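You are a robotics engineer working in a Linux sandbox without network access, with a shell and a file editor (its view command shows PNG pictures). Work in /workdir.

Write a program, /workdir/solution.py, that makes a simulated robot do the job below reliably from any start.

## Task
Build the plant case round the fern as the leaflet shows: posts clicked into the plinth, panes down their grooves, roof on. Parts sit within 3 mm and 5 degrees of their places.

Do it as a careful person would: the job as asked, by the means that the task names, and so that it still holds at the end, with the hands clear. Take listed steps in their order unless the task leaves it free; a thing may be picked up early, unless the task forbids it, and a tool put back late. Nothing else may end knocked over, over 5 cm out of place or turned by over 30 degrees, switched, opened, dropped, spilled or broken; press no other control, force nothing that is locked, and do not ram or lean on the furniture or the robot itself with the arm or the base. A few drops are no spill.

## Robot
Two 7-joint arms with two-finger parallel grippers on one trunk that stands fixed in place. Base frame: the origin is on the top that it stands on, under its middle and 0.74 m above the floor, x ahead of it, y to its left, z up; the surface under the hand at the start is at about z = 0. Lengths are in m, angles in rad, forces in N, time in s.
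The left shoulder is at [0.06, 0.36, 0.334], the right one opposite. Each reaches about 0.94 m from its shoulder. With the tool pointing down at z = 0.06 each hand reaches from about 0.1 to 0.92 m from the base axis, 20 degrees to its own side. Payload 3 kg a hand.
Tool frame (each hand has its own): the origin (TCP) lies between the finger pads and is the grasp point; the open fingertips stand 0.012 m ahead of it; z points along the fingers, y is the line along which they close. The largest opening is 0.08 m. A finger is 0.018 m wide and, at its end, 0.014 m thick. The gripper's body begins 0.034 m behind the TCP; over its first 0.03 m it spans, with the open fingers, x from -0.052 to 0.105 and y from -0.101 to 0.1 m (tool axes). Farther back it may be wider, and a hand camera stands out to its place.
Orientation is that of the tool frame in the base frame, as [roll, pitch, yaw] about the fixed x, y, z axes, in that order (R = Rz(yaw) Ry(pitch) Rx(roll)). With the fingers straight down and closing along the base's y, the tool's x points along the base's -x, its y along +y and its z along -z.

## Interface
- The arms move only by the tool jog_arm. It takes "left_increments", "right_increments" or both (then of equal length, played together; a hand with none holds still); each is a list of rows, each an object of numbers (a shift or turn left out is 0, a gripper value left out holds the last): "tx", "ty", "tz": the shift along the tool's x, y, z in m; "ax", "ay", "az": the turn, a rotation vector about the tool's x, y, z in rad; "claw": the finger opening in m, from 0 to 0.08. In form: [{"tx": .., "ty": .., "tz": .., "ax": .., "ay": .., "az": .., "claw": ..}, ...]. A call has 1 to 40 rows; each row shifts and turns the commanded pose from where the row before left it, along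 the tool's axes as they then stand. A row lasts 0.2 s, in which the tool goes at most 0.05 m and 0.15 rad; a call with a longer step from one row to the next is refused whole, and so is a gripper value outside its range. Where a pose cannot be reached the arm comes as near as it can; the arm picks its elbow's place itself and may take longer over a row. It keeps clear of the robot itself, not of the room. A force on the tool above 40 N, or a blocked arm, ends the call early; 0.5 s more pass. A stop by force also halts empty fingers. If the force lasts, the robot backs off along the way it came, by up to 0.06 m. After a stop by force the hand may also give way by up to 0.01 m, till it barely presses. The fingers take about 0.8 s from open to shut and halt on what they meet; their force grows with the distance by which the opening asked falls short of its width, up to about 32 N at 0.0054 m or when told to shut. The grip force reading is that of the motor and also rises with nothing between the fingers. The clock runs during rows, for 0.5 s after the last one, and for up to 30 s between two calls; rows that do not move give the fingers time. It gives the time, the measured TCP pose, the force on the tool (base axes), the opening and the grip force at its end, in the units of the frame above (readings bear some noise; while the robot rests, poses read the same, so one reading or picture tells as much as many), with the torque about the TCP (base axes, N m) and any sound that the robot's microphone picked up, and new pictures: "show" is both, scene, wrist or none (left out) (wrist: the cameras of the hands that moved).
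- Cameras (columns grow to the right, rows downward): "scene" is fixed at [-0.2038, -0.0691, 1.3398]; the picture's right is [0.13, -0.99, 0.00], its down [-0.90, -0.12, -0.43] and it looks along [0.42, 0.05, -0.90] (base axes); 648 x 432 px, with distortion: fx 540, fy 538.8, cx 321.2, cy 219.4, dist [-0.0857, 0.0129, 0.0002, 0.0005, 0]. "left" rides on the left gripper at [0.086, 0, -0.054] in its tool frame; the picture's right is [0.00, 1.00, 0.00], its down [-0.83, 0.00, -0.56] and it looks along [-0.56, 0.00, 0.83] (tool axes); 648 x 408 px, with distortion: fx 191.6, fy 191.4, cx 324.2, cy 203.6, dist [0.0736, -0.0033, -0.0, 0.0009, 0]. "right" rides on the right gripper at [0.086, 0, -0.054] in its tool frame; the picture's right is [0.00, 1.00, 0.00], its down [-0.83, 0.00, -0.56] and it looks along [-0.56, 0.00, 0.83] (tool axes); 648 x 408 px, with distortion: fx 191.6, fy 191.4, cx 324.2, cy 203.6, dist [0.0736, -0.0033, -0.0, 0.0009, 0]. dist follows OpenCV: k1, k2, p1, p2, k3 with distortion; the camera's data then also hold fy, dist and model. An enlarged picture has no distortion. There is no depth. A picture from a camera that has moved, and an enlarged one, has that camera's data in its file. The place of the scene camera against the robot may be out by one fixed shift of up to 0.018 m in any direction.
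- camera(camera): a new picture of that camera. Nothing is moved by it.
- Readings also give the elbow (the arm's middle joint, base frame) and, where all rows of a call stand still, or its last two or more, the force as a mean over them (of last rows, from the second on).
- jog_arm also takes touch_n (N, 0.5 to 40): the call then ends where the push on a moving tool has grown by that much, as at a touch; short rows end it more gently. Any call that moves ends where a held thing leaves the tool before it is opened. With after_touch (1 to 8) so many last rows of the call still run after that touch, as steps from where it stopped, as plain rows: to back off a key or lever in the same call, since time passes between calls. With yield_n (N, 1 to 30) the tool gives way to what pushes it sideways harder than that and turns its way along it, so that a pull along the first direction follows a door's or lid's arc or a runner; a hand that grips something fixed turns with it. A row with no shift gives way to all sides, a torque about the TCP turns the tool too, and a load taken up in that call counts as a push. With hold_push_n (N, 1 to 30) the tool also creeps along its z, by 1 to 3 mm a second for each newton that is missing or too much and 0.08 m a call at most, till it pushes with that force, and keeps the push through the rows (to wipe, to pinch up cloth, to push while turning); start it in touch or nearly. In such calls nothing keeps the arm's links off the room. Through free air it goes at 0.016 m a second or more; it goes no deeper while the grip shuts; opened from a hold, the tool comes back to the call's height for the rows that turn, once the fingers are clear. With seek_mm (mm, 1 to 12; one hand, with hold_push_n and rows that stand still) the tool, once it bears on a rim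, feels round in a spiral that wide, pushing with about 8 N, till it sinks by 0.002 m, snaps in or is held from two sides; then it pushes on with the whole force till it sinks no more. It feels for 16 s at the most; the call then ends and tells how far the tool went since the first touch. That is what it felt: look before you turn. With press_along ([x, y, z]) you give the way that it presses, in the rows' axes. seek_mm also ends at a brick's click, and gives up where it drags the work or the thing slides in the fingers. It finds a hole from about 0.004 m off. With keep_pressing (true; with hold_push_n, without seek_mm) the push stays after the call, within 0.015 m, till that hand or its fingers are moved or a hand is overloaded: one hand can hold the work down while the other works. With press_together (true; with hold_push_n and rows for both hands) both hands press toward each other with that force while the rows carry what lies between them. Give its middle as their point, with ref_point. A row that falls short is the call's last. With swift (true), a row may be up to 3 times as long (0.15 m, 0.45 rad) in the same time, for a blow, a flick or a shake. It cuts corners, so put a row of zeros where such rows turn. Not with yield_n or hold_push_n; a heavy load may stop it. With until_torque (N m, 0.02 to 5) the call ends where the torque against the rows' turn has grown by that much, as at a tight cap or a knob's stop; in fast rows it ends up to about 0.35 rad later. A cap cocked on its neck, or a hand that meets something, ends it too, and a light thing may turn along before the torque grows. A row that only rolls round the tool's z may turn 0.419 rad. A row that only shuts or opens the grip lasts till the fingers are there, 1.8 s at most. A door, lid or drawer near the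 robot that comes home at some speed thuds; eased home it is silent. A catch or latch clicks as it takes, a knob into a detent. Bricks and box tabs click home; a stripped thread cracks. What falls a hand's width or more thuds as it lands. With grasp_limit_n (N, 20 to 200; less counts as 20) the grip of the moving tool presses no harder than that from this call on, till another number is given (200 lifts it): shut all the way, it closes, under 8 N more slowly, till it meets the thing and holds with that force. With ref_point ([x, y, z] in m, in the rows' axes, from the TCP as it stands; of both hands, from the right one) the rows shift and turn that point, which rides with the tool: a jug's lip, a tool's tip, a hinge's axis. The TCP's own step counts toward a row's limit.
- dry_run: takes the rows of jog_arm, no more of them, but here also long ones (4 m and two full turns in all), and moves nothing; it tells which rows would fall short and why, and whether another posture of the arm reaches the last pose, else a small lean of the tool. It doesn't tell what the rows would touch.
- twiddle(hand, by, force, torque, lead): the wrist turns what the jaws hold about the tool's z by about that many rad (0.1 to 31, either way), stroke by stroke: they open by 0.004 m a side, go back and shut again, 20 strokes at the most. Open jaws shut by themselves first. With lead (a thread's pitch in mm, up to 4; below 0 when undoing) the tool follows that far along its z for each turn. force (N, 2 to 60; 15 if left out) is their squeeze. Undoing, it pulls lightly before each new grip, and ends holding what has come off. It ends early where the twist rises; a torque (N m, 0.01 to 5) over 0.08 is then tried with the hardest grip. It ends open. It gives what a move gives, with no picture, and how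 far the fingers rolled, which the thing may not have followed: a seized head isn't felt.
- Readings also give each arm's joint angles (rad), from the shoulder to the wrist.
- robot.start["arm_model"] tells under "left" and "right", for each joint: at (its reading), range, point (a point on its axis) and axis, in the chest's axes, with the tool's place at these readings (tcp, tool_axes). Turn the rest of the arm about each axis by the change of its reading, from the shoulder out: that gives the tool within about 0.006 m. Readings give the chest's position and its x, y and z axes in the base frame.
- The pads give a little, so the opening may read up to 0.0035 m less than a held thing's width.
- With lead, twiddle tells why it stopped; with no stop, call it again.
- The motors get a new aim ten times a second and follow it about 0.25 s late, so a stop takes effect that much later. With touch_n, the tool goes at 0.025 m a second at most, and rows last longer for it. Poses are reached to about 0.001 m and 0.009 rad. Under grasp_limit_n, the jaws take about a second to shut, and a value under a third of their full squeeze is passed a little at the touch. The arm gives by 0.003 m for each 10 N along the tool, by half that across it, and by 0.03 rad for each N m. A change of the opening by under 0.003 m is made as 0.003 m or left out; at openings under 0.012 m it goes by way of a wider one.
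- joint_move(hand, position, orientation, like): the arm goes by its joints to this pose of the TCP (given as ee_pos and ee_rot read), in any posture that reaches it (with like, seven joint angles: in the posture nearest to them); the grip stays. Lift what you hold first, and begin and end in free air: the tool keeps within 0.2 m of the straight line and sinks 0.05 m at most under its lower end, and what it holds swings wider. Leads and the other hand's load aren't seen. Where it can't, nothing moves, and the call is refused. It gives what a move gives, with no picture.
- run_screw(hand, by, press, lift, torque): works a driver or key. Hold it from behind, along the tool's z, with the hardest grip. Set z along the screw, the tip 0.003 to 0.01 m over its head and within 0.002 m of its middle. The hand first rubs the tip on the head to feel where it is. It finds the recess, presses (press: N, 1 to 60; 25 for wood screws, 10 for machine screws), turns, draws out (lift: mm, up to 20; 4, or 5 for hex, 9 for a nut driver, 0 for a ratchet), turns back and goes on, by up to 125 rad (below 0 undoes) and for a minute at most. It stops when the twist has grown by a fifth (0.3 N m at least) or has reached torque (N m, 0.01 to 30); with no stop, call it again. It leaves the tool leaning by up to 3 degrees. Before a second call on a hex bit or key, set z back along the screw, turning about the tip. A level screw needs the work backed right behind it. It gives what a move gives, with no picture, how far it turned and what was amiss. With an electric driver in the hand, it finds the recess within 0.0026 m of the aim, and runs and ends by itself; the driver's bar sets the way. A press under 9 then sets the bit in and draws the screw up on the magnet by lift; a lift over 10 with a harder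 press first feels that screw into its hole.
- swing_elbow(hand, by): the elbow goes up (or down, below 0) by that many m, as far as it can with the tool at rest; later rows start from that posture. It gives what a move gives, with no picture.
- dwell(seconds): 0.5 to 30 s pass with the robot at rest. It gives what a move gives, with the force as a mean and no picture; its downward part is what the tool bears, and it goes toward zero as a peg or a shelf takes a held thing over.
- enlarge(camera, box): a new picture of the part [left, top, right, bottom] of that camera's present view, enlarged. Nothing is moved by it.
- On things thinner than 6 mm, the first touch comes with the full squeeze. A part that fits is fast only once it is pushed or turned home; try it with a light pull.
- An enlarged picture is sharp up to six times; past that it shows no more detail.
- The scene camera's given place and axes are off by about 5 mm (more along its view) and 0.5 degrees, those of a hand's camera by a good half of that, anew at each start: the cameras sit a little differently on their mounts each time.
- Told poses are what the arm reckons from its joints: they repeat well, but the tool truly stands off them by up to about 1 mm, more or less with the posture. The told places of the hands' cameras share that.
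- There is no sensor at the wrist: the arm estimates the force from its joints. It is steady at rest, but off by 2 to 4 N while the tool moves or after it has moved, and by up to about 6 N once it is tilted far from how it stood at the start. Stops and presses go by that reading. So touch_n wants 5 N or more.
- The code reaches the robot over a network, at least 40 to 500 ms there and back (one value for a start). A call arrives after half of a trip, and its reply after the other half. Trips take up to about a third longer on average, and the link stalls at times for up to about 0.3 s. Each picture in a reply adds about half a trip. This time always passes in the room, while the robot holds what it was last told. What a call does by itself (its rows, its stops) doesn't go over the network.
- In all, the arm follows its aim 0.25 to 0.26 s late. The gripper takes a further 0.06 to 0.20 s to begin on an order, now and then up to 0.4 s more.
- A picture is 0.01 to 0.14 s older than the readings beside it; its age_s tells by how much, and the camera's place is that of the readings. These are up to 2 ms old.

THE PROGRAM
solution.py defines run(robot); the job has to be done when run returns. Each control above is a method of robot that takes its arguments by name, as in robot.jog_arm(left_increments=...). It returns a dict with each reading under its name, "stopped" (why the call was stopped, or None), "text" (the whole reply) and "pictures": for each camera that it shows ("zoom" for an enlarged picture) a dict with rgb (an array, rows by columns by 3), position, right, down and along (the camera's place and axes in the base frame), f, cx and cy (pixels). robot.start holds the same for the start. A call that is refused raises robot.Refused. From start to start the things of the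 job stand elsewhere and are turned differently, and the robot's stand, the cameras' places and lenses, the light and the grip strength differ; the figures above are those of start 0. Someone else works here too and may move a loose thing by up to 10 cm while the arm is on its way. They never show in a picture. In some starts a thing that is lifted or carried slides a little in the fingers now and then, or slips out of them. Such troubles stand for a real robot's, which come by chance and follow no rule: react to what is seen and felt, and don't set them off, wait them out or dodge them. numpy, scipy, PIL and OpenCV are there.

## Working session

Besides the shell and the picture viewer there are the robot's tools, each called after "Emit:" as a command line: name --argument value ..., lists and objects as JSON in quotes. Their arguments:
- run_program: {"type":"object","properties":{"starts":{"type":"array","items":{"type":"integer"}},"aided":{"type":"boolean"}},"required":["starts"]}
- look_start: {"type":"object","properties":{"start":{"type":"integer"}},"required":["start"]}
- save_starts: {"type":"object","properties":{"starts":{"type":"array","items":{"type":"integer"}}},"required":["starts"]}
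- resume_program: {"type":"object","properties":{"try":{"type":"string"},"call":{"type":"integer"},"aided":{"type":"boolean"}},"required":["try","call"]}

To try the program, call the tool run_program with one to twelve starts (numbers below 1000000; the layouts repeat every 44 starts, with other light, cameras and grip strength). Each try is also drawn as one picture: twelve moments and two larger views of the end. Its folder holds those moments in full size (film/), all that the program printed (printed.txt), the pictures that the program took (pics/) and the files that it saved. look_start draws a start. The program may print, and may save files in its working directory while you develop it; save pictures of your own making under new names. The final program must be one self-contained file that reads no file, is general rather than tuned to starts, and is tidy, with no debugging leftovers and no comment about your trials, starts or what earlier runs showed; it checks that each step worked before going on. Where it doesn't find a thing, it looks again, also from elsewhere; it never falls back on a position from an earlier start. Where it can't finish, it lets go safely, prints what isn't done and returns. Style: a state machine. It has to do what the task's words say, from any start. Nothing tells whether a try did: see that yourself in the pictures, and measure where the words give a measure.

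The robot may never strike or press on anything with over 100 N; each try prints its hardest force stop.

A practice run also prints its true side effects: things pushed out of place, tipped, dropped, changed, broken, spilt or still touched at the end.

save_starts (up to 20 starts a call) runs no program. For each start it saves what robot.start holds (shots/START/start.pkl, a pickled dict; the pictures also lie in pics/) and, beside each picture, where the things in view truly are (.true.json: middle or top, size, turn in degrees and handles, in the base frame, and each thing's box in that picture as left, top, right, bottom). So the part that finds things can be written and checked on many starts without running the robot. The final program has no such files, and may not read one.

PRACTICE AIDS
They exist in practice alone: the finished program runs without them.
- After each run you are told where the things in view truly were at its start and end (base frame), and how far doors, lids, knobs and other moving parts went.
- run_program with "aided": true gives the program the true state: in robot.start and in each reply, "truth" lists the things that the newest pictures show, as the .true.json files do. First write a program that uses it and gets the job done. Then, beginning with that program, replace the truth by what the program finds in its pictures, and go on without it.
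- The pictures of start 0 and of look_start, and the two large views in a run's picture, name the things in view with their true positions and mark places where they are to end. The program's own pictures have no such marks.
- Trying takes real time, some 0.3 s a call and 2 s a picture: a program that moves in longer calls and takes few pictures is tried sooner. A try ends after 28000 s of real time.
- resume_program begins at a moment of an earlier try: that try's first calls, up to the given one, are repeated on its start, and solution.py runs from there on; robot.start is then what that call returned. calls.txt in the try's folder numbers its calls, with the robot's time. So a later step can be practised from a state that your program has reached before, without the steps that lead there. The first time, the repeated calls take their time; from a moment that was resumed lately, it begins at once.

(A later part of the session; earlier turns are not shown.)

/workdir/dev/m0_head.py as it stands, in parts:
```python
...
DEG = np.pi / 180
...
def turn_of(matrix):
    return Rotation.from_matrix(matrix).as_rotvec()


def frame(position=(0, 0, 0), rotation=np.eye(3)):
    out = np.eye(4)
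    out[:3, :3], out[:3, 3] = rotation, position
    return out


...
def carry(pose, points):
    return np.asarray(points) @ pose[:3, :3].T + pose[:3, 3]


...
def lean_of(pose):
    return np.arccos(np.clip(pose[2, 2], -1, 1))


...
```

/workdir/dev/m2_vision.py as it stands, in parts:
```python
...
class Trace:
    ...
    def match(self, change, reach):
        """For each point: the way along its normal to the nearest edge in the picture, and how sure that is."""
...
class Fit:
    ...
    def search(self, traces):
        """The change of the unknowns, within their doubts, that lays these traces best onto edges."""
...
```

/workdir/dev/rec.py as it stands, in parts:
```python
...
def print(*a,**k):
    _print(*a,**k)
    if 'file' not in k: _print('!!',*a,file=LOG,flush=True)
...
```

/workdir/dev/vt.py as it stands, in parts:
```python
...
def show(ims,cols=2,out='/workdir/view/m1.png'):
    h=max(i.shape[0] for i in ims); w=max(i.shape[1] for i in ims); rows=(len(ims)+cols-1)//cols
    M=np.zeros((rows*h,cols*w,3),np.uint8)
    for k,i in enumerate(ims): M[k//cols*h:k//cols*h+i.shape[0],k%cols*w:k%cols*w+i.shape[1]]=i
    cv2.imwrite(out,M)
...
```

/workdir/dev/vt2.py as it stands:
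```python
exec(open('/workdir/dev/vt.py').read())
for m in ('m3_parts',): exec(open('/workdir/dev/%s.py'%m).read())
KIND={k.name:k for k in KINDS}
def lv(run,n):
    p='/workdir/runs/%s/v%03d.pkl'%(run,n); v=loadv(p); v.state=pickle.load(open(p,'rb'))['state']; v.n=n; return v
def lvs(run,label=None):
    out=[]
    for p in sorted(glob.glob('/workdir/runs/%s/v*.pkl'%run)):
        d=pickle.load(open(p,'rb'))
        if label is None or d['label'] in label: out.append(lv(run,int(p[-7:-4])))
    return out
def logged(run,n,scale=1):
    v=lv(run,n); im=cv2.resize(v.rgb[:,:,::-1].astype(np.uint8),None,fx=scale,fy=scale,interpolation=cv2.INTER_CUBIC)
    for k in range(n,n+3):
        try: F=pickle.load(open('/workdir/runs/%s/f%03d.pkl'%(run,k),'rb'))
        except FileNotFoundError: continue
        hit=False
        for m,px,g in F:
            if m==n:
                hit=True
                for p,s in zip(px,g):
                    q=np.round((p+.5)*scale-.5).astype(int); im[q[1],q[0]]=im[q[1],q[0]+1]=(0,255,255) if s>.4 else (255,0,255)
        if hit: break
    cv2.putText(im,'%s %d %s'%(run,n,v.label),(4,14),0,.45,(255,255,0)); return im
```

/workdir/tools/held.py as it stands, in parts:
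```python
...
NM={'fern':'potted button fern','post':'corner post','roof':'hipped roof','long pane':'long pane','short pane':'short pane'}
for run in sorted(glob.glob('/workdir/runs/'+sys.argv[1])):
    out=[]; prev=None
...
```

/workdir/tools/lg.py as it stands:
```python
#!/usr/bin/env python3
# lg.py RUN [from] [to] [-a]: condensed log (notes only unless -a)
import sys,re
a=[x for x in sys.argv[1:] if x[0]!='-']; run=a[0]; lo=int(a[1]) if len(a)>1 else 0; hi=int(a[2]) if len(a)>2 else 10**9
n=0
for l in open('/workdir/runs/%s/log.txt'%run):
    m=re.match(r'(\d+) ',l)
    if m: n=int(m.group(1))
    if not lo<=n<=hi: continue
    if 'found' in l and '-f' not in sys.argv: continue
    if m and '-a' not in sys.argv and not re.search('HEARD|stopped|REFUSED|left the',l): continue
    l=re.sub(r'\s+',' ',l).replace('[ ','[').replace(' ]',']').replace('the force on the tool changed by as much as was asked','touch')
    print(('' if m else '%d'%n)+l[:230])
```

```bash
cd /workdir && python3 tools/lg.py 024_start2 80 250 | grep -v "found\|truth slate\|truth hip\|truth long\|truth short" | cut -c1-200 | awk 'NR<=200' | sed -e 's/<case \[\([^]]*\)\] rot \[[^]]* \([-0-9.]*\)\]/<case \1 \2/' | head -110
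```

```text
80 # sight <post [249.8 200.8 11.9] rot [-0.01 0.36 94.56] sup 0.61/0> 
80 truth corner post [0.252, 0.201, 0.087] yaw -85.0 tilt 0 mine-true [-2.2 0.3 -0.1] yaw 94.6 tilt 0.4 
87 # both <case 353.7 -43.8 -0.1 178.47 sup 0.59/20> <post held [0.2 1.3 118.9] rot [-179.76 -0.3 -179.68] sup 0.52/14> 
87 truth corner post [0.432, -0.105, 0.232] yaw -92.0 tilt 0 mine-true [-1.9 0.6 27.2] yaw 88.1 tilt 0.2 
88 line_up jog right t 175.3 [0.4329, -0.1052, 0.1532] [-3.141, 0.0, -1.592] F [1.5, -0.1, -1.3] o 0.0176 {'touch_n': 12, 'e': '-0.2 0.8 6.4'} stopped in row 8 (right hand): touch HEARD snap 
89 line_up jog right t 176.4 [0.4331, -0.1051, 0.1532] [3.14, 0.0, -1.592] F [-0.6, 0.0, 1.6] o 0.0176 {'touch_n': 12, 'e': '-0.2 0.6 6.4'} stopped in row 1 (right hand): touch 
91 # both <case 353.7 -44.2 -0.1 178.3 sup 0.45/40> <post held [0.3 1.3 118.5] rot [-179.75 -0.61 -179.69] sup 0.48/36> 
91 truth corner post [0.434, -0.106, 0.082] yaw -91.0 tilt 0 mine-true [-2. 1.4 27.7] yaw 88.5 tilt 0.7 
92 line_up jog right t 179.3 [0.433, -0.1053, 0.1532] [-3.136, 0.007, -1.594] F [-0.4, 0.4, 1.8] o 0.0176 {'touch_n': 12, 'e': '0.8 2.4 6.8'} stopped in row 1 (right hand): touch 
93 line_up jog right t 180.4 [0.4331, -0.1052, 0.1532] [-3.136, 0.005, -1.594] F [-0.8, 0.3, 1.6] o 0.0176 {'touch_n': 12, 'e': '0.6 1.9 6.8'} stopped in row 1 (right hand): touch 
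95 # both <case 353.8 -44.3 -0. 178.3 sup 0.47/40> <post held [0.7 2.1 118.2] rot [-179.37 -0.91 -179.73] sup 0.48/36> 
95 truth corner post [0.434, -0.106, 0.082] yaw -91.0 tilt 0 mine-true [-1.9 1.5 28.] yaw 88.4 tilt 0.7 
96 line_up jog right t 183.8 [0.4332, -0.1052, 0.1532] [-3.136, 0.009, -1.594] F [-0.5, 0.3, 1.3] o 0.0176 {'touch_n': 12, 'e': '0.1 2.3 7.1'} stopped in row 1 (right hand): touch 
97 line_up jog right t 184.9 [0.4332, -0.1052, 0.1532] [-3.138, 0.007, -1.594] F [-0.4, -0.2, 1.2] o 0.0176 {'touch_n': 12, 'e': '-0.2 1.9 7.1'} stopped in row 1 (right hand): touch 
99 # both <case 353.8 -44.4 -0. 178.26 sup 0.45/39> <post held [1. 1.9 117.9] rot [-179.43 -1.17 -179.76] sup 0.46/35> 
99 truth corner post [0.434, -0.106, 0.082] yaw -91.0 tilt 0 mine-true [-1.8 1.7 28.2] yaw 88.4 tilt 0.8 
100 line_up jog right t 187.9 [0.4332, -0.1052, 0.1532] [-3.138, 0.007, -1.594] F [-0.5, -0.3, 1.4] o 0.0176 {'touch_n': 12, 'e': '0.4 2.4 7.3'} stopped in row 1 (right hand): touch 
101 line_up jog right t 189.0 [0.4332, -0.1052, 0.1532] [-3.138, 0.007, -1.594] F [-0.5, 0.0, 1.3] o 0.0176 {'touch_n': 12, 'e': '-0.2 1.4 7.3'} stopped in row 1 (right hand): touch 
103 # both <case 353.9 -44.3 -0.1 178.2 sup 0.44/39> <post held [1.3 2. 117.6] rot [-179.42 -1.36 -179.7] sup 0.50/36> 
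103 truth corner post [0.434, -0.106, 0.082] yaw -91.0 tilt 0 mine-true [-1.9 1.6 28.5] yaw 88.4 tilt 1.0 
104 enter jog right t 192.2 [0.4332, -0.1052, 0.1531] [-3.138, 0.009, -1.594] F [-0.2, 0.2, 1.0] o 0.0176 {'touch_n': 12, 'e': '0.3 2.5 9.6'} stopped in row 1 (right hand): touch 
105 enter jog right t 193.3 [0.4332, -0.1052, 0.1531] [-3.14, 0.007, -1.594] F [-0.4, -0.2, 1.6] o 0.0176 {'touch_n': 12, 'e': '-0.3 1.4 9.6'} stopped in row 1 (right hand): touch 
108 # hover <post held [1.3 2. 117.6] rot [-179.42 -1.36 -179.7] sup 0.50/36> [-0.4601 1.0588 9.5928] 
108 truth corner post [0.434, -0.106, 0.082] yaw -91.0 tilt 0 mine-true [-1.8 1.4 28.4] yaw 88.4 tilt 1.0 
109 enter jog right t 196.9 [0.4332, -0.1054, 0.1531] [-3.14, 0.009, -1.595] F [-0.8, 1.0, 1.4] o 0.0176 {'touch_n': 6, 'e': '-1.6 4.0 23.6'} stopped in row 3 (right hand): touch 
109 # entered -0.0136 
111 line_up jog right t 198.8 [0.4332, -0.1052, 0.153] [-3.138, 0.014, -1.593] F [-2.2, -3.5, 3.4] o 0.0176 {'touch_n': 12, 'e': '0.4 3.1 7.5'} stopped in row 1 (right hand): touch 
112 line_up jog right t 199.9 [0.4332, -0.1051, 0.153] [-3.138, 0.014, -1.593] F [-1.1, -3.3, 2.4] o 0.0176 {'touch_n': 12, 'e': '-0.3 2.0 7.5'} stopped in row 1 (right hand): touch 
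114 # both <case 353.8 -44.1 0.2 178.3 sup 0.45/39> <post held [2. 1.9 117.4] rot [-179.47 -1.64 -179.72] sup 0.48/36> 
114 truth corner post [0.434, -0.106, 0.082] yaw -91.0 tilt 0 mine-true [-1.8 1.7 28.6] yaw 88.4 tilt 0.9 
115 line_up jog right t 202.7 [0.4332, -0.1052, 0.153] [-3.14, 0.014, -1.597] F [-1.1, -3.2, 2.7] o 0.0176 {'touch_n': 12, 'e': '0.2 1.8 7.5'} stopped in row 1 (right hand): touch 
116 line_up jog right t 203.8 [0.4332, -0.1052, 0.153] [3.141, 0.011, -1.597] F [-0.9, -3.4, 2.8] o 0.0176 {'touch_n': 12, 'e': '-0.5 1.0 7.5'} stopped in row 1 (right hand): touch 
118 # both <case 353.6 -44.5 -0.1 178.25 sup 0.47/39> <post held [2.1 1.7 117.1] rot [-179.64 -1.91 -179.66] sup 0.48/36> 
118 truth corner post [0.434, -0.106, 0.082] yaw -91.0 tilt 0 mine-true [-2. 1.7 28.9] yaw 88.2 tilt 1.3 
119 line_up jog right t 206.8 [0.4332, -0.1052, 0.1529] [-3.136, 0.017, -1.595] F [-2.0, -2.9, 3.5] o 0.0176 {'touch_n': 12, 'e': '0.8 3.1 7.9'} stopped in row 1 (right hand): touch 
120 line_up jog right t 208.0 [0.4332, -0.1052, 0.1529] [-3.138, 0.016, -1.597] F [-2.1, -3.4, 4.0] o 0.0176 {'touch_n': 12, 'e': '0.4 1.7 7.9'} stopped in row 1 (right hand): touch 
122 # both <case 353.7 -44.3 0. 178.23 sup 0.42/39> <post held [2.5 2. 116.8] rot [-179.43 -2.07 -179.71] sup 0.47/36> 
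122 truth corner post [0.434, -0.106, 0.082] yaw -91.0 tilt 0 mine-true [-1.9 1.8 29.] yaw 88.2 tilt 1.2 
123 line_up jog right t 211.2 [0.4332, -0.1053, 0.1529] [-3.136, 0.019, -1.597] F [-2.3, -2.9, 4.4] o 0.0176 {'touch_n': 12, 'e': '0.3 2.3 8.1'} stopped in row 1 (right hand): touch 
124 line_up jog right t 212.2 [0.4332, -0.1053, 0.1528] [-3.138, 0.015, -1.599] F [-2.5, -3.6, 5.3] o 0.0176 {'touch_n': 12, 'e': '-0.0 1.2 8.0'} stopped in row 1 (right hand): touch 
126 # both <case 353.7 -44.1 0.1 178.34 sup 0.43/39> <post held [2.2 1.9 116.6] rot [-179.53 -1.89 -179.68] sup 0.48/36> 
126 truth corner post [0.434, -0.106, 0.082] yaw -91.0 tilt 0 mine-true [-1.9 1.7 29.2] yaw 88.1 tilt 1.1 
127 enter jog right t 215.1 [0.4332, -0.1053, 0.1528] [-3.14, 0.015, -1.599] F [-2.3, -3.2, 4.9] o 0.0176 {'touch_n': 12, 'e': '0.1 2.0 10.2'} stopped in row 1 (right hand): touch 
128 enter jog right t 216.2 [0.4332, -0.1053, 0.1528] [3.142, 0.013, -1.599] F [-1.7, -2.7, 4.9] o 0.0176 {'touch_n': 12, 'e': '-0.5 0.7 10.2'} stopped in row 1 (right hand): touch 
131 # hover <post held [2.2 1.9 116.6] rot [-179.53 -1.89 -179.68] sup 0.48/36> [-0.6285 0.5308 10.1668] 
131 truth corner post [0.434, -0.106, 0.082] yaw -91.0 tilt 0 mine-true [-1.9 1.5 29.2] yaw 88.2 tilt 1.2 
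132 enter jog right t 219.9 [0.4334, -0.1054, 0.1528] [3.14, 0.014, -1.597] F [-5.2, -0.5, 5.5] o 0.0176 {'touch_n': 6, 'e': '-1.6 1.5 24.2'} stopped in row 3 (right hand): touch 
132 # entered -0.0142 
135 line_up jog right t 222.7 [0.4332, -0.1055, 0.1526] [-3.129, 0.032, -1.592] F [-2.8, -0.5, 5.4] o 0.0176 {'touch_n': 12, 'e': '0.7 2.0 8.0'} stopped in row 1 (right hand): the force on the tool pa
137 # both <case 353.8 -44.5 0.1 178.24 sup 0.44/39> <post held [4. 3. 115.9] rot [-178.98 -2.76 -179.7] sup 0.46/36> 
137 truth corner post [0.434, -0.106, 0.082] yaw -91.0 tilt 0 mine-true [-1.9 1.4 29.6] yaw 88.5 tilt 1.0 
138 line_up jog right t 225.6 [0.4332, -0.1057, 0.1525] [-3.128, 0.037, -1.592] F [-1.8, 0.5, 5.3] o 0.0176 {'touch_n': 12, 'e': '0.3 2.3 8.5'} stopped in row 1 (right hand): touch 
139 line_up jog right t 226.7 [0.4332, -0.1057, 0.1525] [-3.129, 0.036, -1.592] F [-1.5, -0.1, 5.5] o 0.0176 {'touch_n': 12, 'e': '-0.1 1.5 8.5'} stopped in row 1 (right hand): touch 
141 # both <case 353.8 -44.4 0.3 178.23 sup 0.44/39> <post held [4.3 3. 115.4] rot [-178.98 -3. -179.67] sup 0.48/36> 
141 truth corner post [0.434, -0.106, 0.082] yaw -91.0 tilt 0 mine-true [-1.9 1.4 29.9] yaw 88.4 tilt 1.0 
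142 line_up jog right t 229.5 [0.4333, -0.1058, 0.1524] [-3.128, 0.036, -1.594] F [-1.5, 0.2, 5.4] o 0.0176 {'touch_n': 12, 'e': '0.4 1.9 8.6'} stopped in row 1 (right hand): touch 
143 line_up jog right t 230.6 [0.4333, -0.1058, 0.1524] [-3.129, 0.035, -1.595] F [-1.5, 0.2, 5.6] o 0.0176 {'touch_n': 12, 'e': '-0.0 0.9 8.6'} stopped in row 1 (right hand): touch 
145 # both <case 353.8 -44.5 0.3 178.26 sup 0.44/39> <post held [4.2 3.1 114.8] rot [-179.01 -3.01 -179.65] sup 0.47/36> 
145 truth corner post [0.434, -0.106, 0.082] yaw -91.0 tilt 0 mine-true [-1.9 1.3 30.5] yaw 88.2 tilt 1.0 
146 line_up jog right t 233.7 [0.4333, -0.1058, 0.1523] [-3.127, 0.035, -1.593] F [-1.7, -0.1, 6.8] o 0.0176 {'touch_n': 12, 'e': '0.3 2.2 9.1'} stopped in row 1 (right hand): touch 
147 line_up jog right t 234.9 [0.4333, -0.1058, 0.1523] [-3.129, 0.035, -1.596] F [-1.3, -0.5, 6.6] o 0.0176 {'touch_n': 12, 'e': '0.0 0.9 9.1'} stopped in row 1 (right hand): touch 
149 # both <case 353.9 -44.6 0.4 178.26 sup 0.45/39> <post held [4.3 2.8 114.2] rot [-179.1 -3.07 -179.66] sup 0.46/36> 
149 truth corner post [0.434, -0.106, 0.082] yaw -91.0 tilt 0 mine-true [-1.8 1.3 30.9] yaw 88.2 tilt 1.1 
150 enter jog right t 238.0 [0.4333, -0.1058, 0.1522] [-3.127, 0.036, -1.592] F [-1.1, 0.3, 6.6] o 0.0176 {'touch_n': 12, 'e': '0.2 3.3 11.5'} stopped in row 1 (right hand): touch 
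151 enter jog right t 239.1 [0.4333, -0.1057, 0.1522] [-3.129, 0.035, -1.595] F [-1.3, -0.7, 7.3] o 0.0176 {'touch_n': 12, 'e': '0.1 2.1 11.4'} stopped in row 1 (right hand): touch 
154 # hover <post held [4.3 2.8 114.2] rot [-179.1 -3.07 -179.66] sup 0.46/36> [-0.2158 0.9414 11.4514] 
154 truth corner post [0.434, -0.107, 0.082] yaw -91.0 tilt 1 mine-true [-1.9 0.8 30.8] yaw 88.3 tilt 0.7 
155 enter jog right t 242.8 [0.4331, -0.1067, 0.1522] [-3.129, 0.038, -1.594] F [-0.4, 3.6, 6.2] o 0.0176 {'touch_n': 6, 'e': '-0.9 4.7 25.5'} stopped in row 3 (right hand): touch 
155 # entered -0.0155 
157 line_up jog right t 244.8 [0.4332, -0.1066, 0.1519] [-3.131, 0.044, -1.594] F [-1.7, 0.4, 6.3] o 0.0176 {'touch_n': 12, 'e': '0.2 2.2 9.2'} stopped in row 1 (right hand): touch 
158 line_up jog right t 245.9 [0.4332, -0.1066, 0.1519] [-3.133, 0.044, -1.595] F [-1.7, 0.0, 7.6] o 0.0176 {'touch_n': 12, 'e': '-0.5 1.2 9.2'} stopped in row 1 (right hand): touch 
160 # both <case 354.2 -45. -0. 177.94 sup 0.43/39> <post held [5.4 2.5 113.8] rot [-179.12 -3.59 -179.77] sup 0.47/36> 
160 truth corner post [0.434, -0.107, 0.082] yaw -92.0 tilt 0 mine-true [-1.7 1.4 30.9] yaw 88.4 tilt 1.1 
161 line_up jog right t 248.8 [0.4332, -0.1066, 0.1518] [-3.129, 0.044, -1.597] F [-1.2, 0.7, 6.9] o 0.0176 {'touch_n': 12, 'e': '0.7 2.4 10.0'} stopped in row 1 (right hand): touch 
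162 line_up jog right t 250.0 [0.4332, -0.1066, 0.1518] [-3.133, 0.044, -1.599] F [-1.0, 0.2, 7.8] o 0.0176 {'touch_n': 12, 'e': '0.1 0.9 10.0'} stopped in row 1 (right hand): touch 
164 # both <case 354.2 -45. 0. 177.99 sup 0.45/39> <post held [5.3 2.3 113.4] rot [-179.2 -3.52 -179.77] sup 0.46/36> 
164 truth corner post [0.434, -0.107, 0.082] yaw -92.0 tilt 0 mine-true [-1.7 1.4 31.2] yaw 88.1 tilt 1.0 
165 line_up jog right t 252.9 [0.4333, -0.1066, 0.1518] [-3.131, 0.047, -1.599] F [-1.1, 0.5, 6.9] o 0.0176 {'touch_n': 12, 'e': '0.8 2.3 10.2'} stopped in row 1 (right hand): touch 
166 line_up jog right t 254.0 [0.4332, -0.1066, 0.1517] [-3.133, 0.045, -1.599] F [-0.7, 0.5, 6.7] o 0.0176 {'touch_n': 12, 'e': '0.0 1.2 10.1'} stopped in row 1 (right hand): touch 
168 # both <case 354. -44.9 0.1 178.03 sup 0.44/39> <post held [5.2 2.5 112.8] rot [-179.19 -3.43 -179.69] sup 0.45/36> 
168 truth corner post [0.434, -0.107, 0.082] yaw -92.0 tilt 0 mine-true [-1.9 1.5 31.8] yaw 88.0 tilt 0.9 
169 line_up jog right t 257.1 [0.4332, -0.1067, 0.1517] [-3.131, 0.047, -1.597] F [-0.3, 0.8, 7.2] o 0.0176 {'touch_n': 12, 'e': '0.6 1.8 10.7'} stopped in row 1 (right hand): touch 
170 line_up jog right t 258.2 [0.4332, -0.1066, 0.1514] [-3.131, 0.047, -1.597] F [-0.4, 0.4, 7.1] o 0.0176 {'touch_n': 12, 'e': '-0.0 1.2 10.4'} stopped in row 1 (right hand): touch 
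172 # both <case 354. -44.9 0. 178.05 sup 0.44/39> <post held [5.5 2.7 112.3] rot [-179.11 -3.69 -179.68] sup 0.45/36> 
172 truth corner post [0.434, -0.107, 0.082] yaw -92.0 tilt 0 mine-true [-1.9 1.5 31.9] yaw 88.1 tilt 1.0 
173 enter jog right t 261.1 [0.4332, -0.1066, 0.1514] [-3.133, 0.047, -1.599] F [-0.2, 0.3, 7.0] o 0.0176 {'touch_n': 12, 'e': '0.3 0.8 13.0'} stopped in row 1 (right hand): touch 
174 enter jog right t 262.2 [0.4332, -0.1066, 0.1514] [-3.133, 0.047, -1.599] F [-0.4, -0.3, 7.1] o 0.0176 {'touch_n': 12, 'e': '-0.5 -0.2 13.0'} stopped in row 1 (right hand): touch 
177 # hover <post held [5.5 2.7 112.3] rot [-179.11 -3.69 -179.68] sup 0.45/36> [-0.5325 -0.3225 12.9686] 
177 truth corner post [0.434, -0.107, 0.082] yaw -92.0 tilt 0 mine-true [-1.8 1.4 31.9] yaw 88.0 tilt 1.2 
178 enter jog right t 265.9 [0.4333, -0.1066, 0.1514] [-3.137, 0.045, -1.598] F [-3.5, -0.7, 7.6] o 0.0176 {'touch_n': 6, 'e': '-1.6 -0.5 27.0'} stopped in row 3 (right hand): touch 
178 # entered -0.0170 
180 line_up jog right t 267.7 [0.4329, -0.1071, 0.1486] [-3.136, 0.05, -1.599] F [1.8, -0.2, -5.5] o 0.0181 {'touch_n': 12, 'e': '0.0 2.2 8.2'} stopped in row 1 (right hand): the force on the tool pas
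181 line_up jog right t 268.9 [0.4333, -0.107, 0.1486] [-3.138, 0.049, -1.599] F [-1.9, -0.8, 1.5] o 0.0181 {'touch_n': 12, 'e': '-0.7 0.7 8.2'} stopped in row 1 (right hand): touch 
183 # both <case 354. -45.1 0.2 177.91 sup 0.45/39> <post held [6. 2.2 111.9] rot [-179.43 -4.12 -179.62] sup 0.48/36> 
183 truth corner post [0.434, -0.107, 0.082] yaw -92.0 tilt 0 mine-true [-2. 1.3 29.5] yaw 88.0 tilt 1.4 
184 line_up jog right t 271.8 [0.4332, -0.1072, 0.1485] [-3.136, 0.058, -1.599] F [-0.8, 0.7, 1.4] o 0.0181 {'touch_n': 12, 'e': '0.9 3.0 8.3'} stopped in row 1 (right hand): touch 
185 line_up jog right t 272.9 [0.4333, -0.1072, 0.1485] [-3.138, 0.054, -1.6] F [-4.3, -0.6, 3.7] o 0.0181 {'touch_n': 12, 'e': '-0.1 1.4 8.3'} stopped in row 1 (right hand): touch 
187 # both <case 354.2 -45.3 0.1 177.84 sup 0.44/40> <post held [6.4 2.1 111.5] rot [-179.44 -4.42 -179.67] sup 0.46/36> 
187 truth corner post [0.434, -0.107, 0.082] yaw -92.0 tilt 0 mine-true [-1.9 1.2 29.8] yaw 88.0 tilt 1.4 
188 line_up jog right t 275.9 [0.4331, -0.1074, 0.1484] [-3.136, 0.054, -1.6] F [-0.8, 0.8, 2.2] o 0.0181 {'touch_n': 12, 'e': '0.9 2.7 8.6'} stopped in row 1 (right hand): touch 
189 line_up jog right t 277.0 [0.4331, -0.1074, 0.1484] [-3.137, 0.052, -1.601] F [-1.3, 0.0, 1.9] o 0.0181 {'touch_n': 12, 'e': '-0.2 0.6 8.6'} stopped in row 1 (right hand): touch 
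191 # both <case 353.9 -45.2 -0. 177.77 sup 0.45/39> <post held [6.1 2.4 111.2] rot [-179.3 -4.32 -179.69] sup 0.46/36> 
191 truth corner post [0.434, -0.107, 0.082] yaw -92.0 tilt 0 mine-true [-2.1 1.1 30.] yaw 87.9 tilt 1.4 
192 line_up jog right t 280.1 [0.4331, -0.1074, 0.1484] [-3.137, 0.052, -1.601] F [-1.6, 0.6, 1.1] o 0.0181 {'touch_n': 12, 'e': '1.1 3.2 9.1'} stopped in row 1 (right hand): touch 
193 line_up jog right t 281.2 [0.4331, -0.1075, 0.1484] [-3.136, 0.051, -1.6] F [-2.0, 0.4, 1.4] o 0.0181 {'touch_n': 12, 'e': '-0.3 0.6 9.1'} stopped in row 1 (right hand): touch 
195 # both <case 353.8 -45.3 0. 177.82 sup 0.43/39> <post held [5.9 2.5 110.8] rot [-179.31 -4.53 -179.67] sup 0.45/36> 
195 truth corner post [0.434, -0.107, 0.082] yaw -92.0 tilt 0 mine-true [-2.2 1.4 30.4] yaw 88.0 tilt 1.6 
196 enter jog right t 284.0 [0.4331, -0.1075, 0.1483] [-3.136, 0.059, -1.599] F [-2.3, 1.2, 1.1] o 0.0181 {'touch_n': 12, 'e': '-0.0 3.6 11.3'} stopped in row 1 (right hand): touch 
197 enter jog right t 285.0 [0.4331, -0.1075, 0.1483] [-3.136, 0.056, -1.601] F [-1.8, 0.1, 1.7] o 0.0181 {'touch_n': 12, 'e': '-1.2 1.5 11.3'} stopped in row 1 (right hand): touch 
200 # hover <post held [5.9 2.5 110.8] rot [-179.31 -4.53 -179.67] sup 0.45/36> [-0.5472 1.0832 11.3798] 
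```

```bash
cd /workdir && python3 tools/lg.py 024_start2 83 86 -a | grep -v "#\|truth" | cut -c1-170;  python3 tools/lg.py 024_start3 61 64 -a | grep -v "#\|truth"| cut -c1-170; python3 tools/lg.py 024_start4 171 174 -a | grep -v "#\|truth"| cut -c1-170; python3 tools/lg.py 024_start3 284 302 | grep -v "found\|truth [scl]\|truth pot" | cut -c1-200 | head -20; python3 - <<'E'
exec(open('/workdir/dev/vt2.py').read())
v=lv('024_start3',289); w=lv('024_start28',281); u=lvs('024_start28',['sight'])[-1]
show([cv2.resize(x.rgb[:,:,::-1].astype(np.uint8),None,fx=1,fy=1) for x in (v,u)],2)
E
```

```text
83 take jog right t 160.9 [0.2498, 0.2023, 0.1375] [-3.136, -0.003, -1.496] F [-0.3, -1.0, 0.1] o 0.0181 {'e': '0.0 0.7 -0.4'} 
84 take jog right t 162.5 [0.2499, 0.2018, 0.1871] [-3.136, -0.003, -1.496] F [-0.4, -0.7, 0.1] o 0.0176 {'e': '0.1 0.2 -0.8'} 
85 carry_over joi right t 165.6 [0.4664, 0.007, 0.3232] [-2.925, -0.038, -1.58] F [-0.9, -0.9, 0.7] o 0.0176 {'e': '0.1 0.6 -0.5'} 
86 carry_over joi right t 166.9 [0.431, -0.1048, 0.3031] [-3.14, 0.003, -1.599] F [-0.7, -0.4, -0.4] o 0.0176 {'e': '-0.6 0.8 -0.2'} 
61 take jog right t 128.1 [0.2489, 0.1375, 0.1383] [-3.14, -0.002, -1.538] F [-0.2, 1.2, 0.1] o 0.0403 {'touch_n': 8, 'e': '0.3 -0.6 0.1'} 
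62 take jog right t 129.5 [0.2489, 0.1375, 0.1384] [-3.14, 0.0, -1.538] F [-0.2, 1.2, 0.3] o 0.0182 {'e': '0.3 -0.6 0.2'} 
63 take jog right t 131.3 [0.2485, 0.1373, 0.1883] [-3.14, 0.0, -1.538] F [0.2, 0.8, -1.0] o 0.0175 {'e': '-0.1 -0.8 0.1'} 
64 carry_over joi right t 133.9 [0.3022, 0.0385, 0.3031] [3.14, 0.005, -2.492] F [-0.6, 0.6, -1.4] o 0.0175 {'e': '0.0 -0.3 0.5'} 
171 take jog left t 300.1 [0.4335, -0.2043, 0.1171] [3.119, 0.0, 1.569] F [0.8, 0.7, 1.6] o 0.0041 {'e': '0.3 -0.1 0.5'} 
172 take jog left t 301.7 [0.4337, -0.2038, 0.1669] [3.119, 0.0, 1.569] F [2.0, 0.2, -1.9] o 0.0041 {'e': '0.5 0.4 0.3'} 
173 carry_over joi left t 303.8 [0.3262, -0.1365, 0.3737] [-3.134, 0.14, 1.559] F [1.6, 0.4, 0.5] o 0.0041 {'e': '-0.3 -0.5 0.0'} 
174 carry_over joi left t 305.9 [0.4183, 0.0929, 0.309] [-3.138, 0.0, 1.655] F [1.3, 1.9, 1.3] o 0.0041 {'e': '-0.1 -1.1 0.1'} 
289 # both <case [301.2 -61.1 0.4] rot [0.07 -0. 127.37] sup 0.29/18> <roof held [0.1 0.2 64.8] rot [179.85 -0.08 -90.08] sup 0.57/30> 
289 truth hipped roof [0.301, -0.061, 0.241] yaw -53.0 tilt 0 mine-true [0.4 0.3 -0.6] yaw 127.3 tilt 0.2 
289!! carry_over: the case is not where it was seen 
297 # case <case [302. -61.8 0.1] rot [0.03 0.09 127.18] sup 0.39/136> 0.5681 
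297 # case <case [302. -61.6 -0.1] rot [0.02 0.08 127.17] sup 0.39/136> 0.5771 
301 # both <case [301.5 -61.3 0.] rot [0.02 -0.01 127.29] sup 0.31/19> <roof held [0.3 -0.6 64.9] rot [179.55 0.04 -89.97] sup 0.56/31> 
301 truth hipped roof [0.301, -0.062, 0.24] yaw -53.0 tilt 0 mine-true [0.2 0.3 -0.5] yaw 127.1 tilt 0.3 
```

View /workdir/view/m1.png

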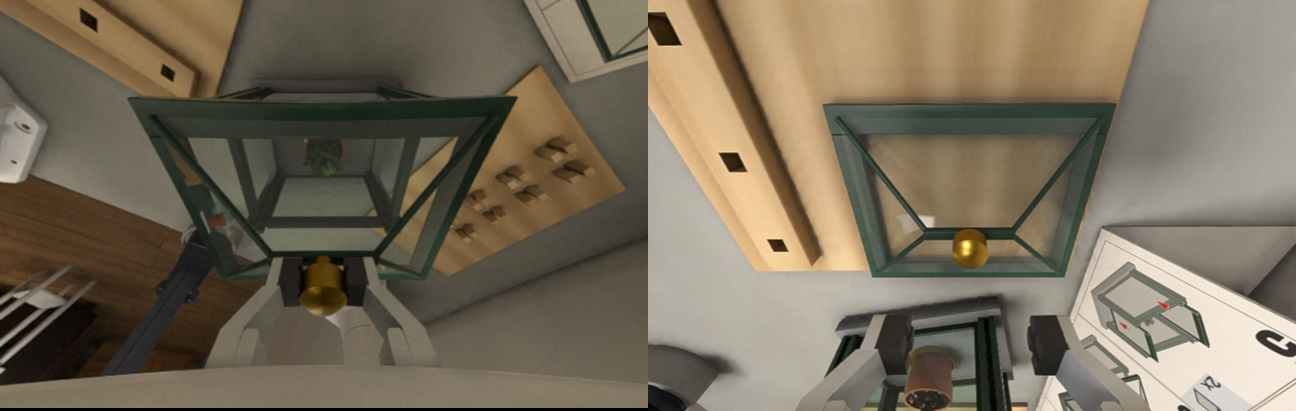

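```bash
cd /workdir && grep -n -B7 "left the tool" runs/020_start24/log.txt | grep -v "#\|truth" | cut -c1-220; grep -h "plan post" runs/020_start24/log.txt | head -3; echo; python3 tools/lg.py 024_start4 175 262 | grep -v "found\|truth [sch]\|truth pot" | sed -e 's/<case [^>]*>//' -e 's/ rot / /' | cut -c1-170 | grep -v "line_up jog" | head -48
```

```text
133-80 sight enlarge {'camera': 'right', 'box': [263, 194, 379, 267]} 
136-81 sight jog right t 132.1 [0.2139, 0.25, 0.2166] [3.14, -0.428, 1.574] F [2.0, 0.4, 0.4] o 0.04 {'touch_n': 10, 'e': '0.1 -0.3 -0.1'}  
137-82 take jog right t 135.5 [0.214, 0.2504, 0.1462] [3.14, -0.428, 1.574] F [2.2, 0.1, 1.4] o 0.04 {'touch_n': 8, 'e': '0.2 0.1 -0.5'}  
138-83 take jog right t 136.5 [0.2141, 0.2504, 0.1461] [3.14, -0.428, 1.574] F [1.9, 0.2, 1.5] o 0.0179 {'e': '0.3 0.1 -0.6'}  
139-84 take jog right t 137.9 [0.2146, 0.2505, 0.1961] [3.14, -0.428, 1.574] F [1.5, 0.7, 0.5] o 0.0179 {'e': '0.8 0.2 -0.6'}  
140:85 carry_over joi right t 139.9 [0.3571, 0.2098, 0.2923] [-3.1, -0.63, 1.031] F [0.2, 0.1, 1.2] o 0.0 {'e': '-101.9 71.3 -120.9'} stopped (right hand): the held thing left the tool HEARD thud
  # plan post right 1.3296 [  0.   0. 135.] rot [180.   0. 180.]
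  # plan post right 1.0111 [  0.   0. 135.] rot [180. -25. 180.]
  # plan post right 3.0020 [  0.   0. 135.] rot [180. -45. 180.]

175 # both  <long pane held [-20.4 0.9 107.1] [-179.44 0.9 -179.73] sup 0.40/15> 
175 truth long pane [0.418, 0.093, 0.262] yaw -85.0 tilt 23 mine-true [2.1 -19.4 5.4] yaw -85.4 tilt 1.0 
179 # both  <long pane held [-26.1 1.1 134.8] [-179.42 2.77 -179.57] sup 0.47/20> 
179 truth long pane [0.419, 0.083, 0.233] yaw -86.0 tilt 24 mine-true [2.4 -22.5 -23.4] yaw -86.1 tilt 1.8 
183 # both  <long pane held [-30. 1.4 134.4] [-179.32 4.52 -179.63] sup 0.47/23> 
183 truth long pane [0.419, 0.085, 0.261] yaw -86.0 tilt 26 mine-true [2.3 -23.9 -23.1] yaw -86.0 tilt 1.9 
187 # both  <long pane held [-28.9 1.3 97.] [-179.34 6.3 -179.6] sup 0.49/30> 
187 truth long pane [0.419, 0.086, 0.263] yaw -86.0 tilt 28 mine-true [2.2 -22.6 12.6] yaw -86.0 tilt 1.6 
191 # both  <long pane held [-32.9 1. 131.5] [-179.43 5.06 -179.46] sup 0.47/23> 
191 truth long pane [0.418, 0.086, 0.226] yaw -86.0 tilt 29 mine-true [2.3 -24.1 -22.5] yaw -86.1 tilt 1.5 
196 # hover <long pane held [-32.9 1. 131.5] [-179.43 5.06 -179.46] sup 0.47/23> [0.003 -0.2742 0.0132] 
196 truth long pane [0.418, 0.098, 0.249] yaw -85.0 tilt 28 mine-true [2.2 -25.7 -21.5] yaw -85.7 tilt 0.3 
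197 # entered 0.0098 
198 # in mouth <long pane held [-32.7 0.8 131.5] [-179.57 4.99 -179.65] sup 0.47/23> 
198 truth long pane [0.418, 0.097, 0.236] yaw -85.0 tilt 28 mine-true [2.5 -24.9 -22.2] yaw -85.5 tilt 0.1 
199 lower jog left t 333.3 [0.4186, 0.0925, 0.251] [-3.138, -0.087, 1.655] F [2.2, -1.0, 2.2] o 0.0041 {'touch_n': 12, 'e': '0.3 -1.1 89.4'} stopped in row 9 (left hand):
200 lower jog left t 334.5 [0.4186, 0.0926, 0.251] [-3.138, -0.087, 1.655] F [1.1, -1.5, 2.5] o 0.0041 {'touch_n': 12, 'e': '0.3 -1.0 89.2'} stopped in row 3 (left hand):
201 lower jog left t 335.7 [0.4185, 0.0927, 0.2509] [-3.142, -0.092, 1.656] F [1.1, -0.7, 0.6] o 0.0041 {'touch_n': 12, 'e': '0.2 -0.9 89.1'} stopped in row 3 (left hand)
202 lower jog left t 336.8 [0.419, 0.0931, 0.251] [-3.135, -0.089, 1.655] F [1.3, -0.7, 1.0] o 0.0041 {'touch_n': 12, 'e': '0.7 -0.5 89.1'} stopped in row 3 (left hand): 
203 lower jog left t 338.1 [0.4188, 0.093, 0.251] [-3.136, -0.089, 1.654] F [1.2, -0.9, 1.0] o 0.0041 {'touch_n': 7, 'e': '0.5 -0.6 14.0'} stopped in row 4 (left hand): t
204 lower jog left t 339.4 [0.4187, 0.093, 0.251] [-3.136, -0.089, 1.654] F [2.5, -1.2, 0.9] o 0.0041 {'touch_n': 7, 'e': '0.4 -0.6 14.0'} stopped in row 4 (left hand): t
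204 # lowered 0.0941 
209 # both  <long pane held [-21.7 1.2 96.3] [-179.39 0.76 -179.99] sup 0.48/32> 
209 truth long pane [0.418, 0.092, 0.261] yaw -86.0 tilt 32 mine-true [3. -25.6 12.9] yaw -85.6 tilt 4.3 
213 # both  <long pane held [-10. 0.9 96.2] [-179.59 -8.16 -179.66] sup 0.49/28> 
213 truth long pane [0.417, 0.088, 0.223] yaw -86.0 tilt 27 mine-true [2.3 -22.7 14.5] yaw -86.4 tilt 9.2 
217 # both  <long pane held [-3. 0.7 99.2] [-179.65 -11.64 -179.77] sup 0.52/26> 
217 truth long pane [0.419, 0.084, 0.22] yaw -86.0 tilt 18 mine-true [1.5 -17.5 14.] yaw -86.0 tilt 3.2 
221 # both  <long pane held [5.7 0.6 101.2] [-179.66 -15. 179.8] sup 0.54/27> 
221 truth long pane [0.419, 0.08, 0.223] yaw -86.0 tilt 15 mine-true [1.9 -12.5 11.3] yaw -85.7 tilt 3.3 
223 # hover <long pane held [5.7 0.6 101.2] [-179.66 -15. 179.8] sup 0.54/27> [-0.0754 -0.2655 -0.1225] 
223 truth long pane [0.419, 0.084, 0.216] yaw -86.0 tilt 12 mine-true [0.9 -12.5 11.2] yaw -85.6 tilt 0.4 
224 enter jog left t 358.9 [0.4179, 0.0917, 0.2564] [-3.142, 0.258, 1.644] F [1.1, -0.5, 1.7] o 0.0041 {'touch_n': 6, 'e': '-0.3 -0.8 9.2'} stopped in row 5 (left hand): 
224 # entered 0.0007 
225 # in mouth <long pane held [21.6 0.3 104.2] [-179.91 -21.74 -179.93] sup 0.54/27> 
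225 truth long pane [0.418, 0.083, 0.211] yaw -86.0 tilt 12 mine-true [1.1 -4.9 4.1] yaw -85.9 tilt 7.0 
230 # both  <long pane held [32.3 0.2 104.4] [-179.87 -26. 179.69] sup 0.71/29> 
230 truth long pane [0.42, 0.068, 0.234] yaw -86.0 tilt 5 mine-true [0.4 0.5 0.1] yaw -86.1 tilt 4.3 
234 # both  <long pane held [32.2 0.3 104.6] [-179.88 -25.87 179.84] sup 0.73/29> 
234 truth long pane [0.42, 0.062, 0.238] yaw -86.0 tilt 1 mine-true [-0.3 0.8 0.9] yaw -86.3 tilt 0.1 
238 # hover <long pane held [32.2 0.3 104.6] [-179.88 -25.87 179.84] sup 0.73/29> [0.2952 0.7938 0.3923] 
238 truth long pane [0.42, 0.073, 0.228] yaw -86.0 tilt 1 mine-true [0.5 0.6 0.2] yaw -86.2 tilt 0.1 
239 # entered 0.0102 
240 # in mouth <long pane held [30.1 -0. 104.4] [179.97 -24.88 179.9] sup 0.73/29> 
240 truth long pane [0.42, 0.072, 0.213] yaw -86.0 tilt 1 mine-true [0.3 -0.3 1.7] yaw -86.2 tilt 1.2 
242 lower jog left t 381.2 [0.4199, 0.0897, 0.1305] [-3.142, 0.457, 1.635] F [2.4, 0.6, 2.1] o 0.0041 {'touch_n': 7, 'e': '0.4 0.4 5.5'} stopped in row 6 (left hand): tou
242 # lowered 0.0002 
246 # check  <long pane [420.9 72.4 23.2] [-0.01 0.01 -86.1] sup 0.59/19> [-0.9 0.3 0.2] rot [-0.05 -0.05 -0.05] 
```

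```bash
cd /workdir && cat > tools/tries.py <<'E'
#!/usr/bin/env python3
# tries.py RUNGLOB: per part: tilt, entered depths (mm), held pose z at hover, check offsets
import sys,glob,re
for run in sorted(glob.glob('/workdir/runs/'+sys.argv[1])):
    out=[]; n=0
    for l in open(run+'/log.txt'):
        m=re.match(r'(\d+) ',l)
        if m: n=int(m.group(1))
        l=re.sub(r'\s+',' ',l).replace('[ ','[')
        if l.startswith(' # plan'):
            w=l.split(); k=2+(w[3]=='pane'); out.append('| %s%s@%d t%d'%(w[2][:2],w[k+1][0].upper(),n,-float(l.split('rot [')[1].split()[1])))
        elif l.startswith(' # entered'): out.append('%.0f'%(1000*float(l.split()[2])))
        elif l.startswith('!!') and 'calls' not in l: out.append('!'+l[3:].strip()[:40])
        elif 'HEARD' in l: out.append('*'+l.split('HEARD ')[1].strip())
    print(run[14:],' '.join(out))
E
chmod +x tools/*.py; python3 tools/tries.py '024*'
```

```text
024_start0 | feR@31 t65 8 | poR@55 t0 5 *snap !line_up: the case is not where it was se *thud, thud !survey: the left arm was stopped on its  !survey: the plinth is not to be seen !survey: the plinth is not to be seen !survey: the plinth is not to be seen !survey: the plinth is not to be seen !not done: post, post, post, post, long p
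024_start1 | feL@31 t52 | feR@39 t65 | feR@45 t65 0 -0 6 | poR@82 t0 -2 10 *snap | poR@121 t0 10 *snap | poR@147 t0 10 *snap | poL@177 t40 10 *snap | loR@202 t0 10 | loR@234 t0 10 | shL@266 t0 10 | shL@296 t0 10 | roL@326 t0 8 !the case is built
024_start2 | feL@31 t65 8 | poR@50 t0 10 *snap | poR@77 t0 *snap -14 -14 -16 -17 -15 -7 !back_out: the post does not go in *thud !survey: the right arm has no free postur | feR@236 t72 5 | poR@256 t20 | poR@274 t20 9 *snap | poL@295 t40 10 *snap | loR@324 t0 10 | loR@353 t0 10 | shL@379 t0 10 | shL@411 t0 !carry_over: the case is not where it was 10 | roR@456 t0 8 !the case is built
024_start20 | feR@31 t65 7 | poR@52 t0 9 *snap | poR@82 t0 9 *snap | poR@109 t40 10 *snap | poL@132 t40 9 *snap | loR@160 t0 10 | loR@196 t0 10 | shL@225 t0 10 | shL@258 t0 9 | roL@286 t0 8 !the case is built
024_start24 | feR@31 t65 !sight: the fern is not where it was seen | feR@55 t65 !approach: the right arm has no free way | feR@73 t72 !approach: the right arm has no free way | feR@90 t65 !approach: the right arm has no free way | feR@107 t65 !approach: the right arm has no free way | feR@124 t61 !approach: the right arm has no free way !not done: fern, post, post, post, post, 
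024_start28 | feR@31 t65 6 | poR@51 t0 -4 9 *snap | poR@91 t20 10 *snap | poL@116 t40 9 *snap | poR@141 t20 10 *snap | loR@166 t0 11 | loR@191 t0 10 | shL@217 t0 10 | shL@245 t0 10 | roL@270 t0 8 !the case is built
024_start3 | feR@31 t65 7 | poR@55 t0 10 *snap | poR@77 t0 9 *snap | poR@105 t20 11 *snap | poL@128 t40 10 *snap | loR@161 t0 10 | loR@190 t0 11 | shL@218 t0 10 | shL@251 t0 10 | roL@279 t0 !carry_over: the case is not where it was 8 !the case is built
024_start4 | feL@31 t0 8 | poL@53 t40 10 *snap | poR@79 t20 10 *snap | poL@105 t40 10 *snap | poR@131 t20 9 *snap | loL@158 t0 10 1 10 | loR@246 t0 11 | shL@274 t0 10 !approach: no short pane is to be seen | shL@324 t0 9 | roL@359 t0 8 !the case is built
024_start41 
024_start43 | feL@31 t52 | feL@39 t65 | feL@45 t65 9 | poR@67 t0 10 *snap | poR@93 t0 10 *snap | poR@118 t20 10 *snap | poL@142 t40 11 *snap | loR@168 t0 9 | loR@200 t0 10 | shL@229 t0 10 | shL@274 t0 10 | roR@303 t0 8 !the case is built
024_start6 | feL@31 t52 | feR@39 t65 | feR@45 t65 8 | poR@69 t0 10 *snap | poR@95 t0 10 *snap | poR@121 t20 10 *snap | poL@145 t40 10 *snap | loR@174 t0 10 | loR@205 t0 10 | shL@233 t0 9 | shL@269 t0 10 10 11 | roL@330 t0 8 !the case is built
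024_start7 | feL@31 t80 | feR@38 t65 | feR@44 t65 7 | poR@72 t0 6 *snap !line_up: the case is not where it was se *thud !survey: the plinth is not to be seen !survey: the plinth is not to be seen !survey: the plinth is not to be seen !survey: the plinth is not to be seen !survey: the plinth is not to be seen !not done: post, post, post, post, long p
```

```bash
cd /workdir && cat > /tmp/t3.py <<'E'
exec(open('/workdir/dev/vt2.py').read())
import re
num=lambda s:np.array([float(x) for x in s.split()])
P=lambda a,b:frame(num(a)/1000,Rotation.from_euler('xyz',num(b),degrees=True).as_matrix())
res={}
for run in sorted(glob.glob('/workdir/runs/024*')):
    first=False
    for l in open(run+'/log.txt'):
        m=re.search(r'# plan (.*) (left|right) \S+ \[(.*)\] rot \[(.*)\]',l)
        if m: g=P(m.group(3),m.group(4)); first=True
        m=re.search(r'# hover <(.*) held \[(.*?)\] rot \[(.*?)\]',l)
        if m and first:
            first=False; d=g@P(m.group(2),m.group(3)); at=carry(d,g[:3,3])-g[:3,3]
            res.setdefault((m.group(1),round(180-lean_of(g)/DEG)),[]).append(np.r_[d[:3,3]*1000,at*1000,turn_of(d[:3,:3])/DEG])
for k,v in sorted(res.items()):
    if k[0]=='fern': continue
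    v=np.array(v); print(k,len(v),'foot | at grip | rot'); 
    if k[0]=='post': print(v.round(1))
    else: print('  med',np.median(v,0),'\n  mad',1.48*np.median(np.abs(v-np.median(v,0)),0),'\n  max',np.sort(np.abs(v),0)[-2])
E
python3 /tmp/t3.py
```

```text
('long pane', 0) 16 foot | at grip | rot
  med [-0.95  0.15 -0.3  -0.82  0.13 -0.26  0.07  0.13  0.06] 
  mad [0.59 0.44 0.81 0.64 0.19 0.73 0.04 0.13 0.42] 
  max [3.3  0.6  1.1  2.83 0.66 1.17 0.21 0.31 0.67]
('post', 0) 16 foot | at grip | rot
[[  1.1  -0.9   9.4  -0.9  -0.5   9.4  -0.2  -0.9   0.2]
 [ -2.1   0.    4.7   1.6  -0.1   4.6   0.    1.7   0. ]
 [ -2.7  -1.2   3.8   0.4  -0.9   3.8  -0.1   1.4   0.4]
 [  1.2  -1.9   2.4   4.6  -1.    2.4  -0.4   1.5   0.2]
 [ -1.8   0.6   1.9   2.1   1.    1.8  -0.2   1.8  -0.3]
 [ -1.3   2.    8.4   1.7   0.7   8.4   0.6   1.4  -0.3]
 [ -1.8  -0.9   4.8   1.3  -0.4   4.8  -0.2   1.4   0.1]
 [ -2.1  -0.4   1.8   1.6  -0.3   1.7  -0.    1.7   0.1]
 [ -3.3  -0.6   4.8   2.1  -0.4   4.7  -0.1   2.4   0.1]
 [  0.9  -0.6 -20.    1.7  -0.6 -20.    0.    0.4  -0. ]
 [ -0.2  -1.2   4.7   0.   -0.7   4.7  -0.2   0.1   0.3]
 [ -0.1   0.7   0.7   2.4   0.4   0.7   0.1   1.1  -0.1]
 [ -1.8   0.4   0.5   2.7   0.5   0.4  -0.    2.   -0.1]
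 [ -0.8   0.    2.5   2.9   0.3   2.4  -0.1   1.7  -0.1]
 [ -1.8   0.2   1.1   1.8   0.3   1.   -0.1   1.6  -0.1]
 [  1.8   0.6   7.4   1.    0.3   7.4   0.1  -0.4  -0.1]]
('post', 20) 8 foot | at grip | rot
[[ 1.6  0.6  0.2  1.8  0.3  0.2  0.1  0.1 -0.1]
 [ 0.5 -1.  -2.5  2.1 -0.6 -2.5 -0.2  0.7  0.1]
 [ 0.8 -1.1  0.7  0.9 -0.8  0.7 -0.1  0.1  0.2]
 [-1.2 -1.2 -1.  -0.5 -1.  -1.  -0.1  0.3  0.2]
 [ 2.1  0.  -0.3  2.  -0.7 -0.3  0.3 -0.1  0.3]
 [ 0.3  0.7  0.1  2.   0.3  0.1  0.2  0.8  0. ]
 [ 1.   0.5 -1.   2.6  0.7 -1.  -0.1  0.7 -0.2]
 [-0.5  0.6  0.5 -0.2  0.7  0.5 -0.   0.1 -0.2]]
('post', 40) 10 foot | at grip | rot
[[-0.   0.5 -1.   0.8  0.2 -1.   0.1  0.4  0.1]
 [-1.8  0.4 -0.6  0.5 -0.3 -0.6  0.3  1.1  0.1]
 [-0.8 -1.4 -2.5  0.6 -0.9 -2.5 -0.2  0.6 -0.2]
 [ 1.3  0.1  0.5 -0.  -0.1  0.5  0.1 -0.6  0. ]
 [-2.1 -0.2 -1.4 -0.2 -0.3 -1.4  0.1  0.8 -0.1]
 [-0.3 -0.1 -1.2  1.  -0.2 -1.2  0.1  0.6 -0. ]
 [-1.7  0.3 -1.7  0.1  0.4 -1.7 -0.1  0.8 -0. ]
 [ 0.8 -0.1 -2.8  1.8 -0.1 -2.8 -0.   0.4 -0.1]
 [-1.4  0.7 -1.2  0.9  0.3 -1.2  0.2  1.   0.1]
 [ 0.3 -0.2 -1.2  0.9 -0.2 -1.2  0.   0.3  0.1]]
('roof', 0) 8 foot | at grip | rot
  med [-0.1   0.25  0.05 -0.1   0.35  0.05 -0.14 -0.02  0.04] 
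  mad [0.15 0.44 0.3  0.21 0.47 0.3  0.21 0.05 0.04] 
  max [0.3  0.7  0.4  0.37 0.73 0.4  0.3  0.11 0.15]
('short pane', 0) 16 foot | at grip | rot
  med [-0.    0.2  -0.6  -0.01  0.01 -0.6   0.08 -0.    0.11] 
  mad [0.59 0.15 0.52 0.47 0.14 0.52 0.07 0.28 0.18] 
  max [1.1  0.4  1.4  0.72 0.23 1.4  0.18 0.34 0.51]
```

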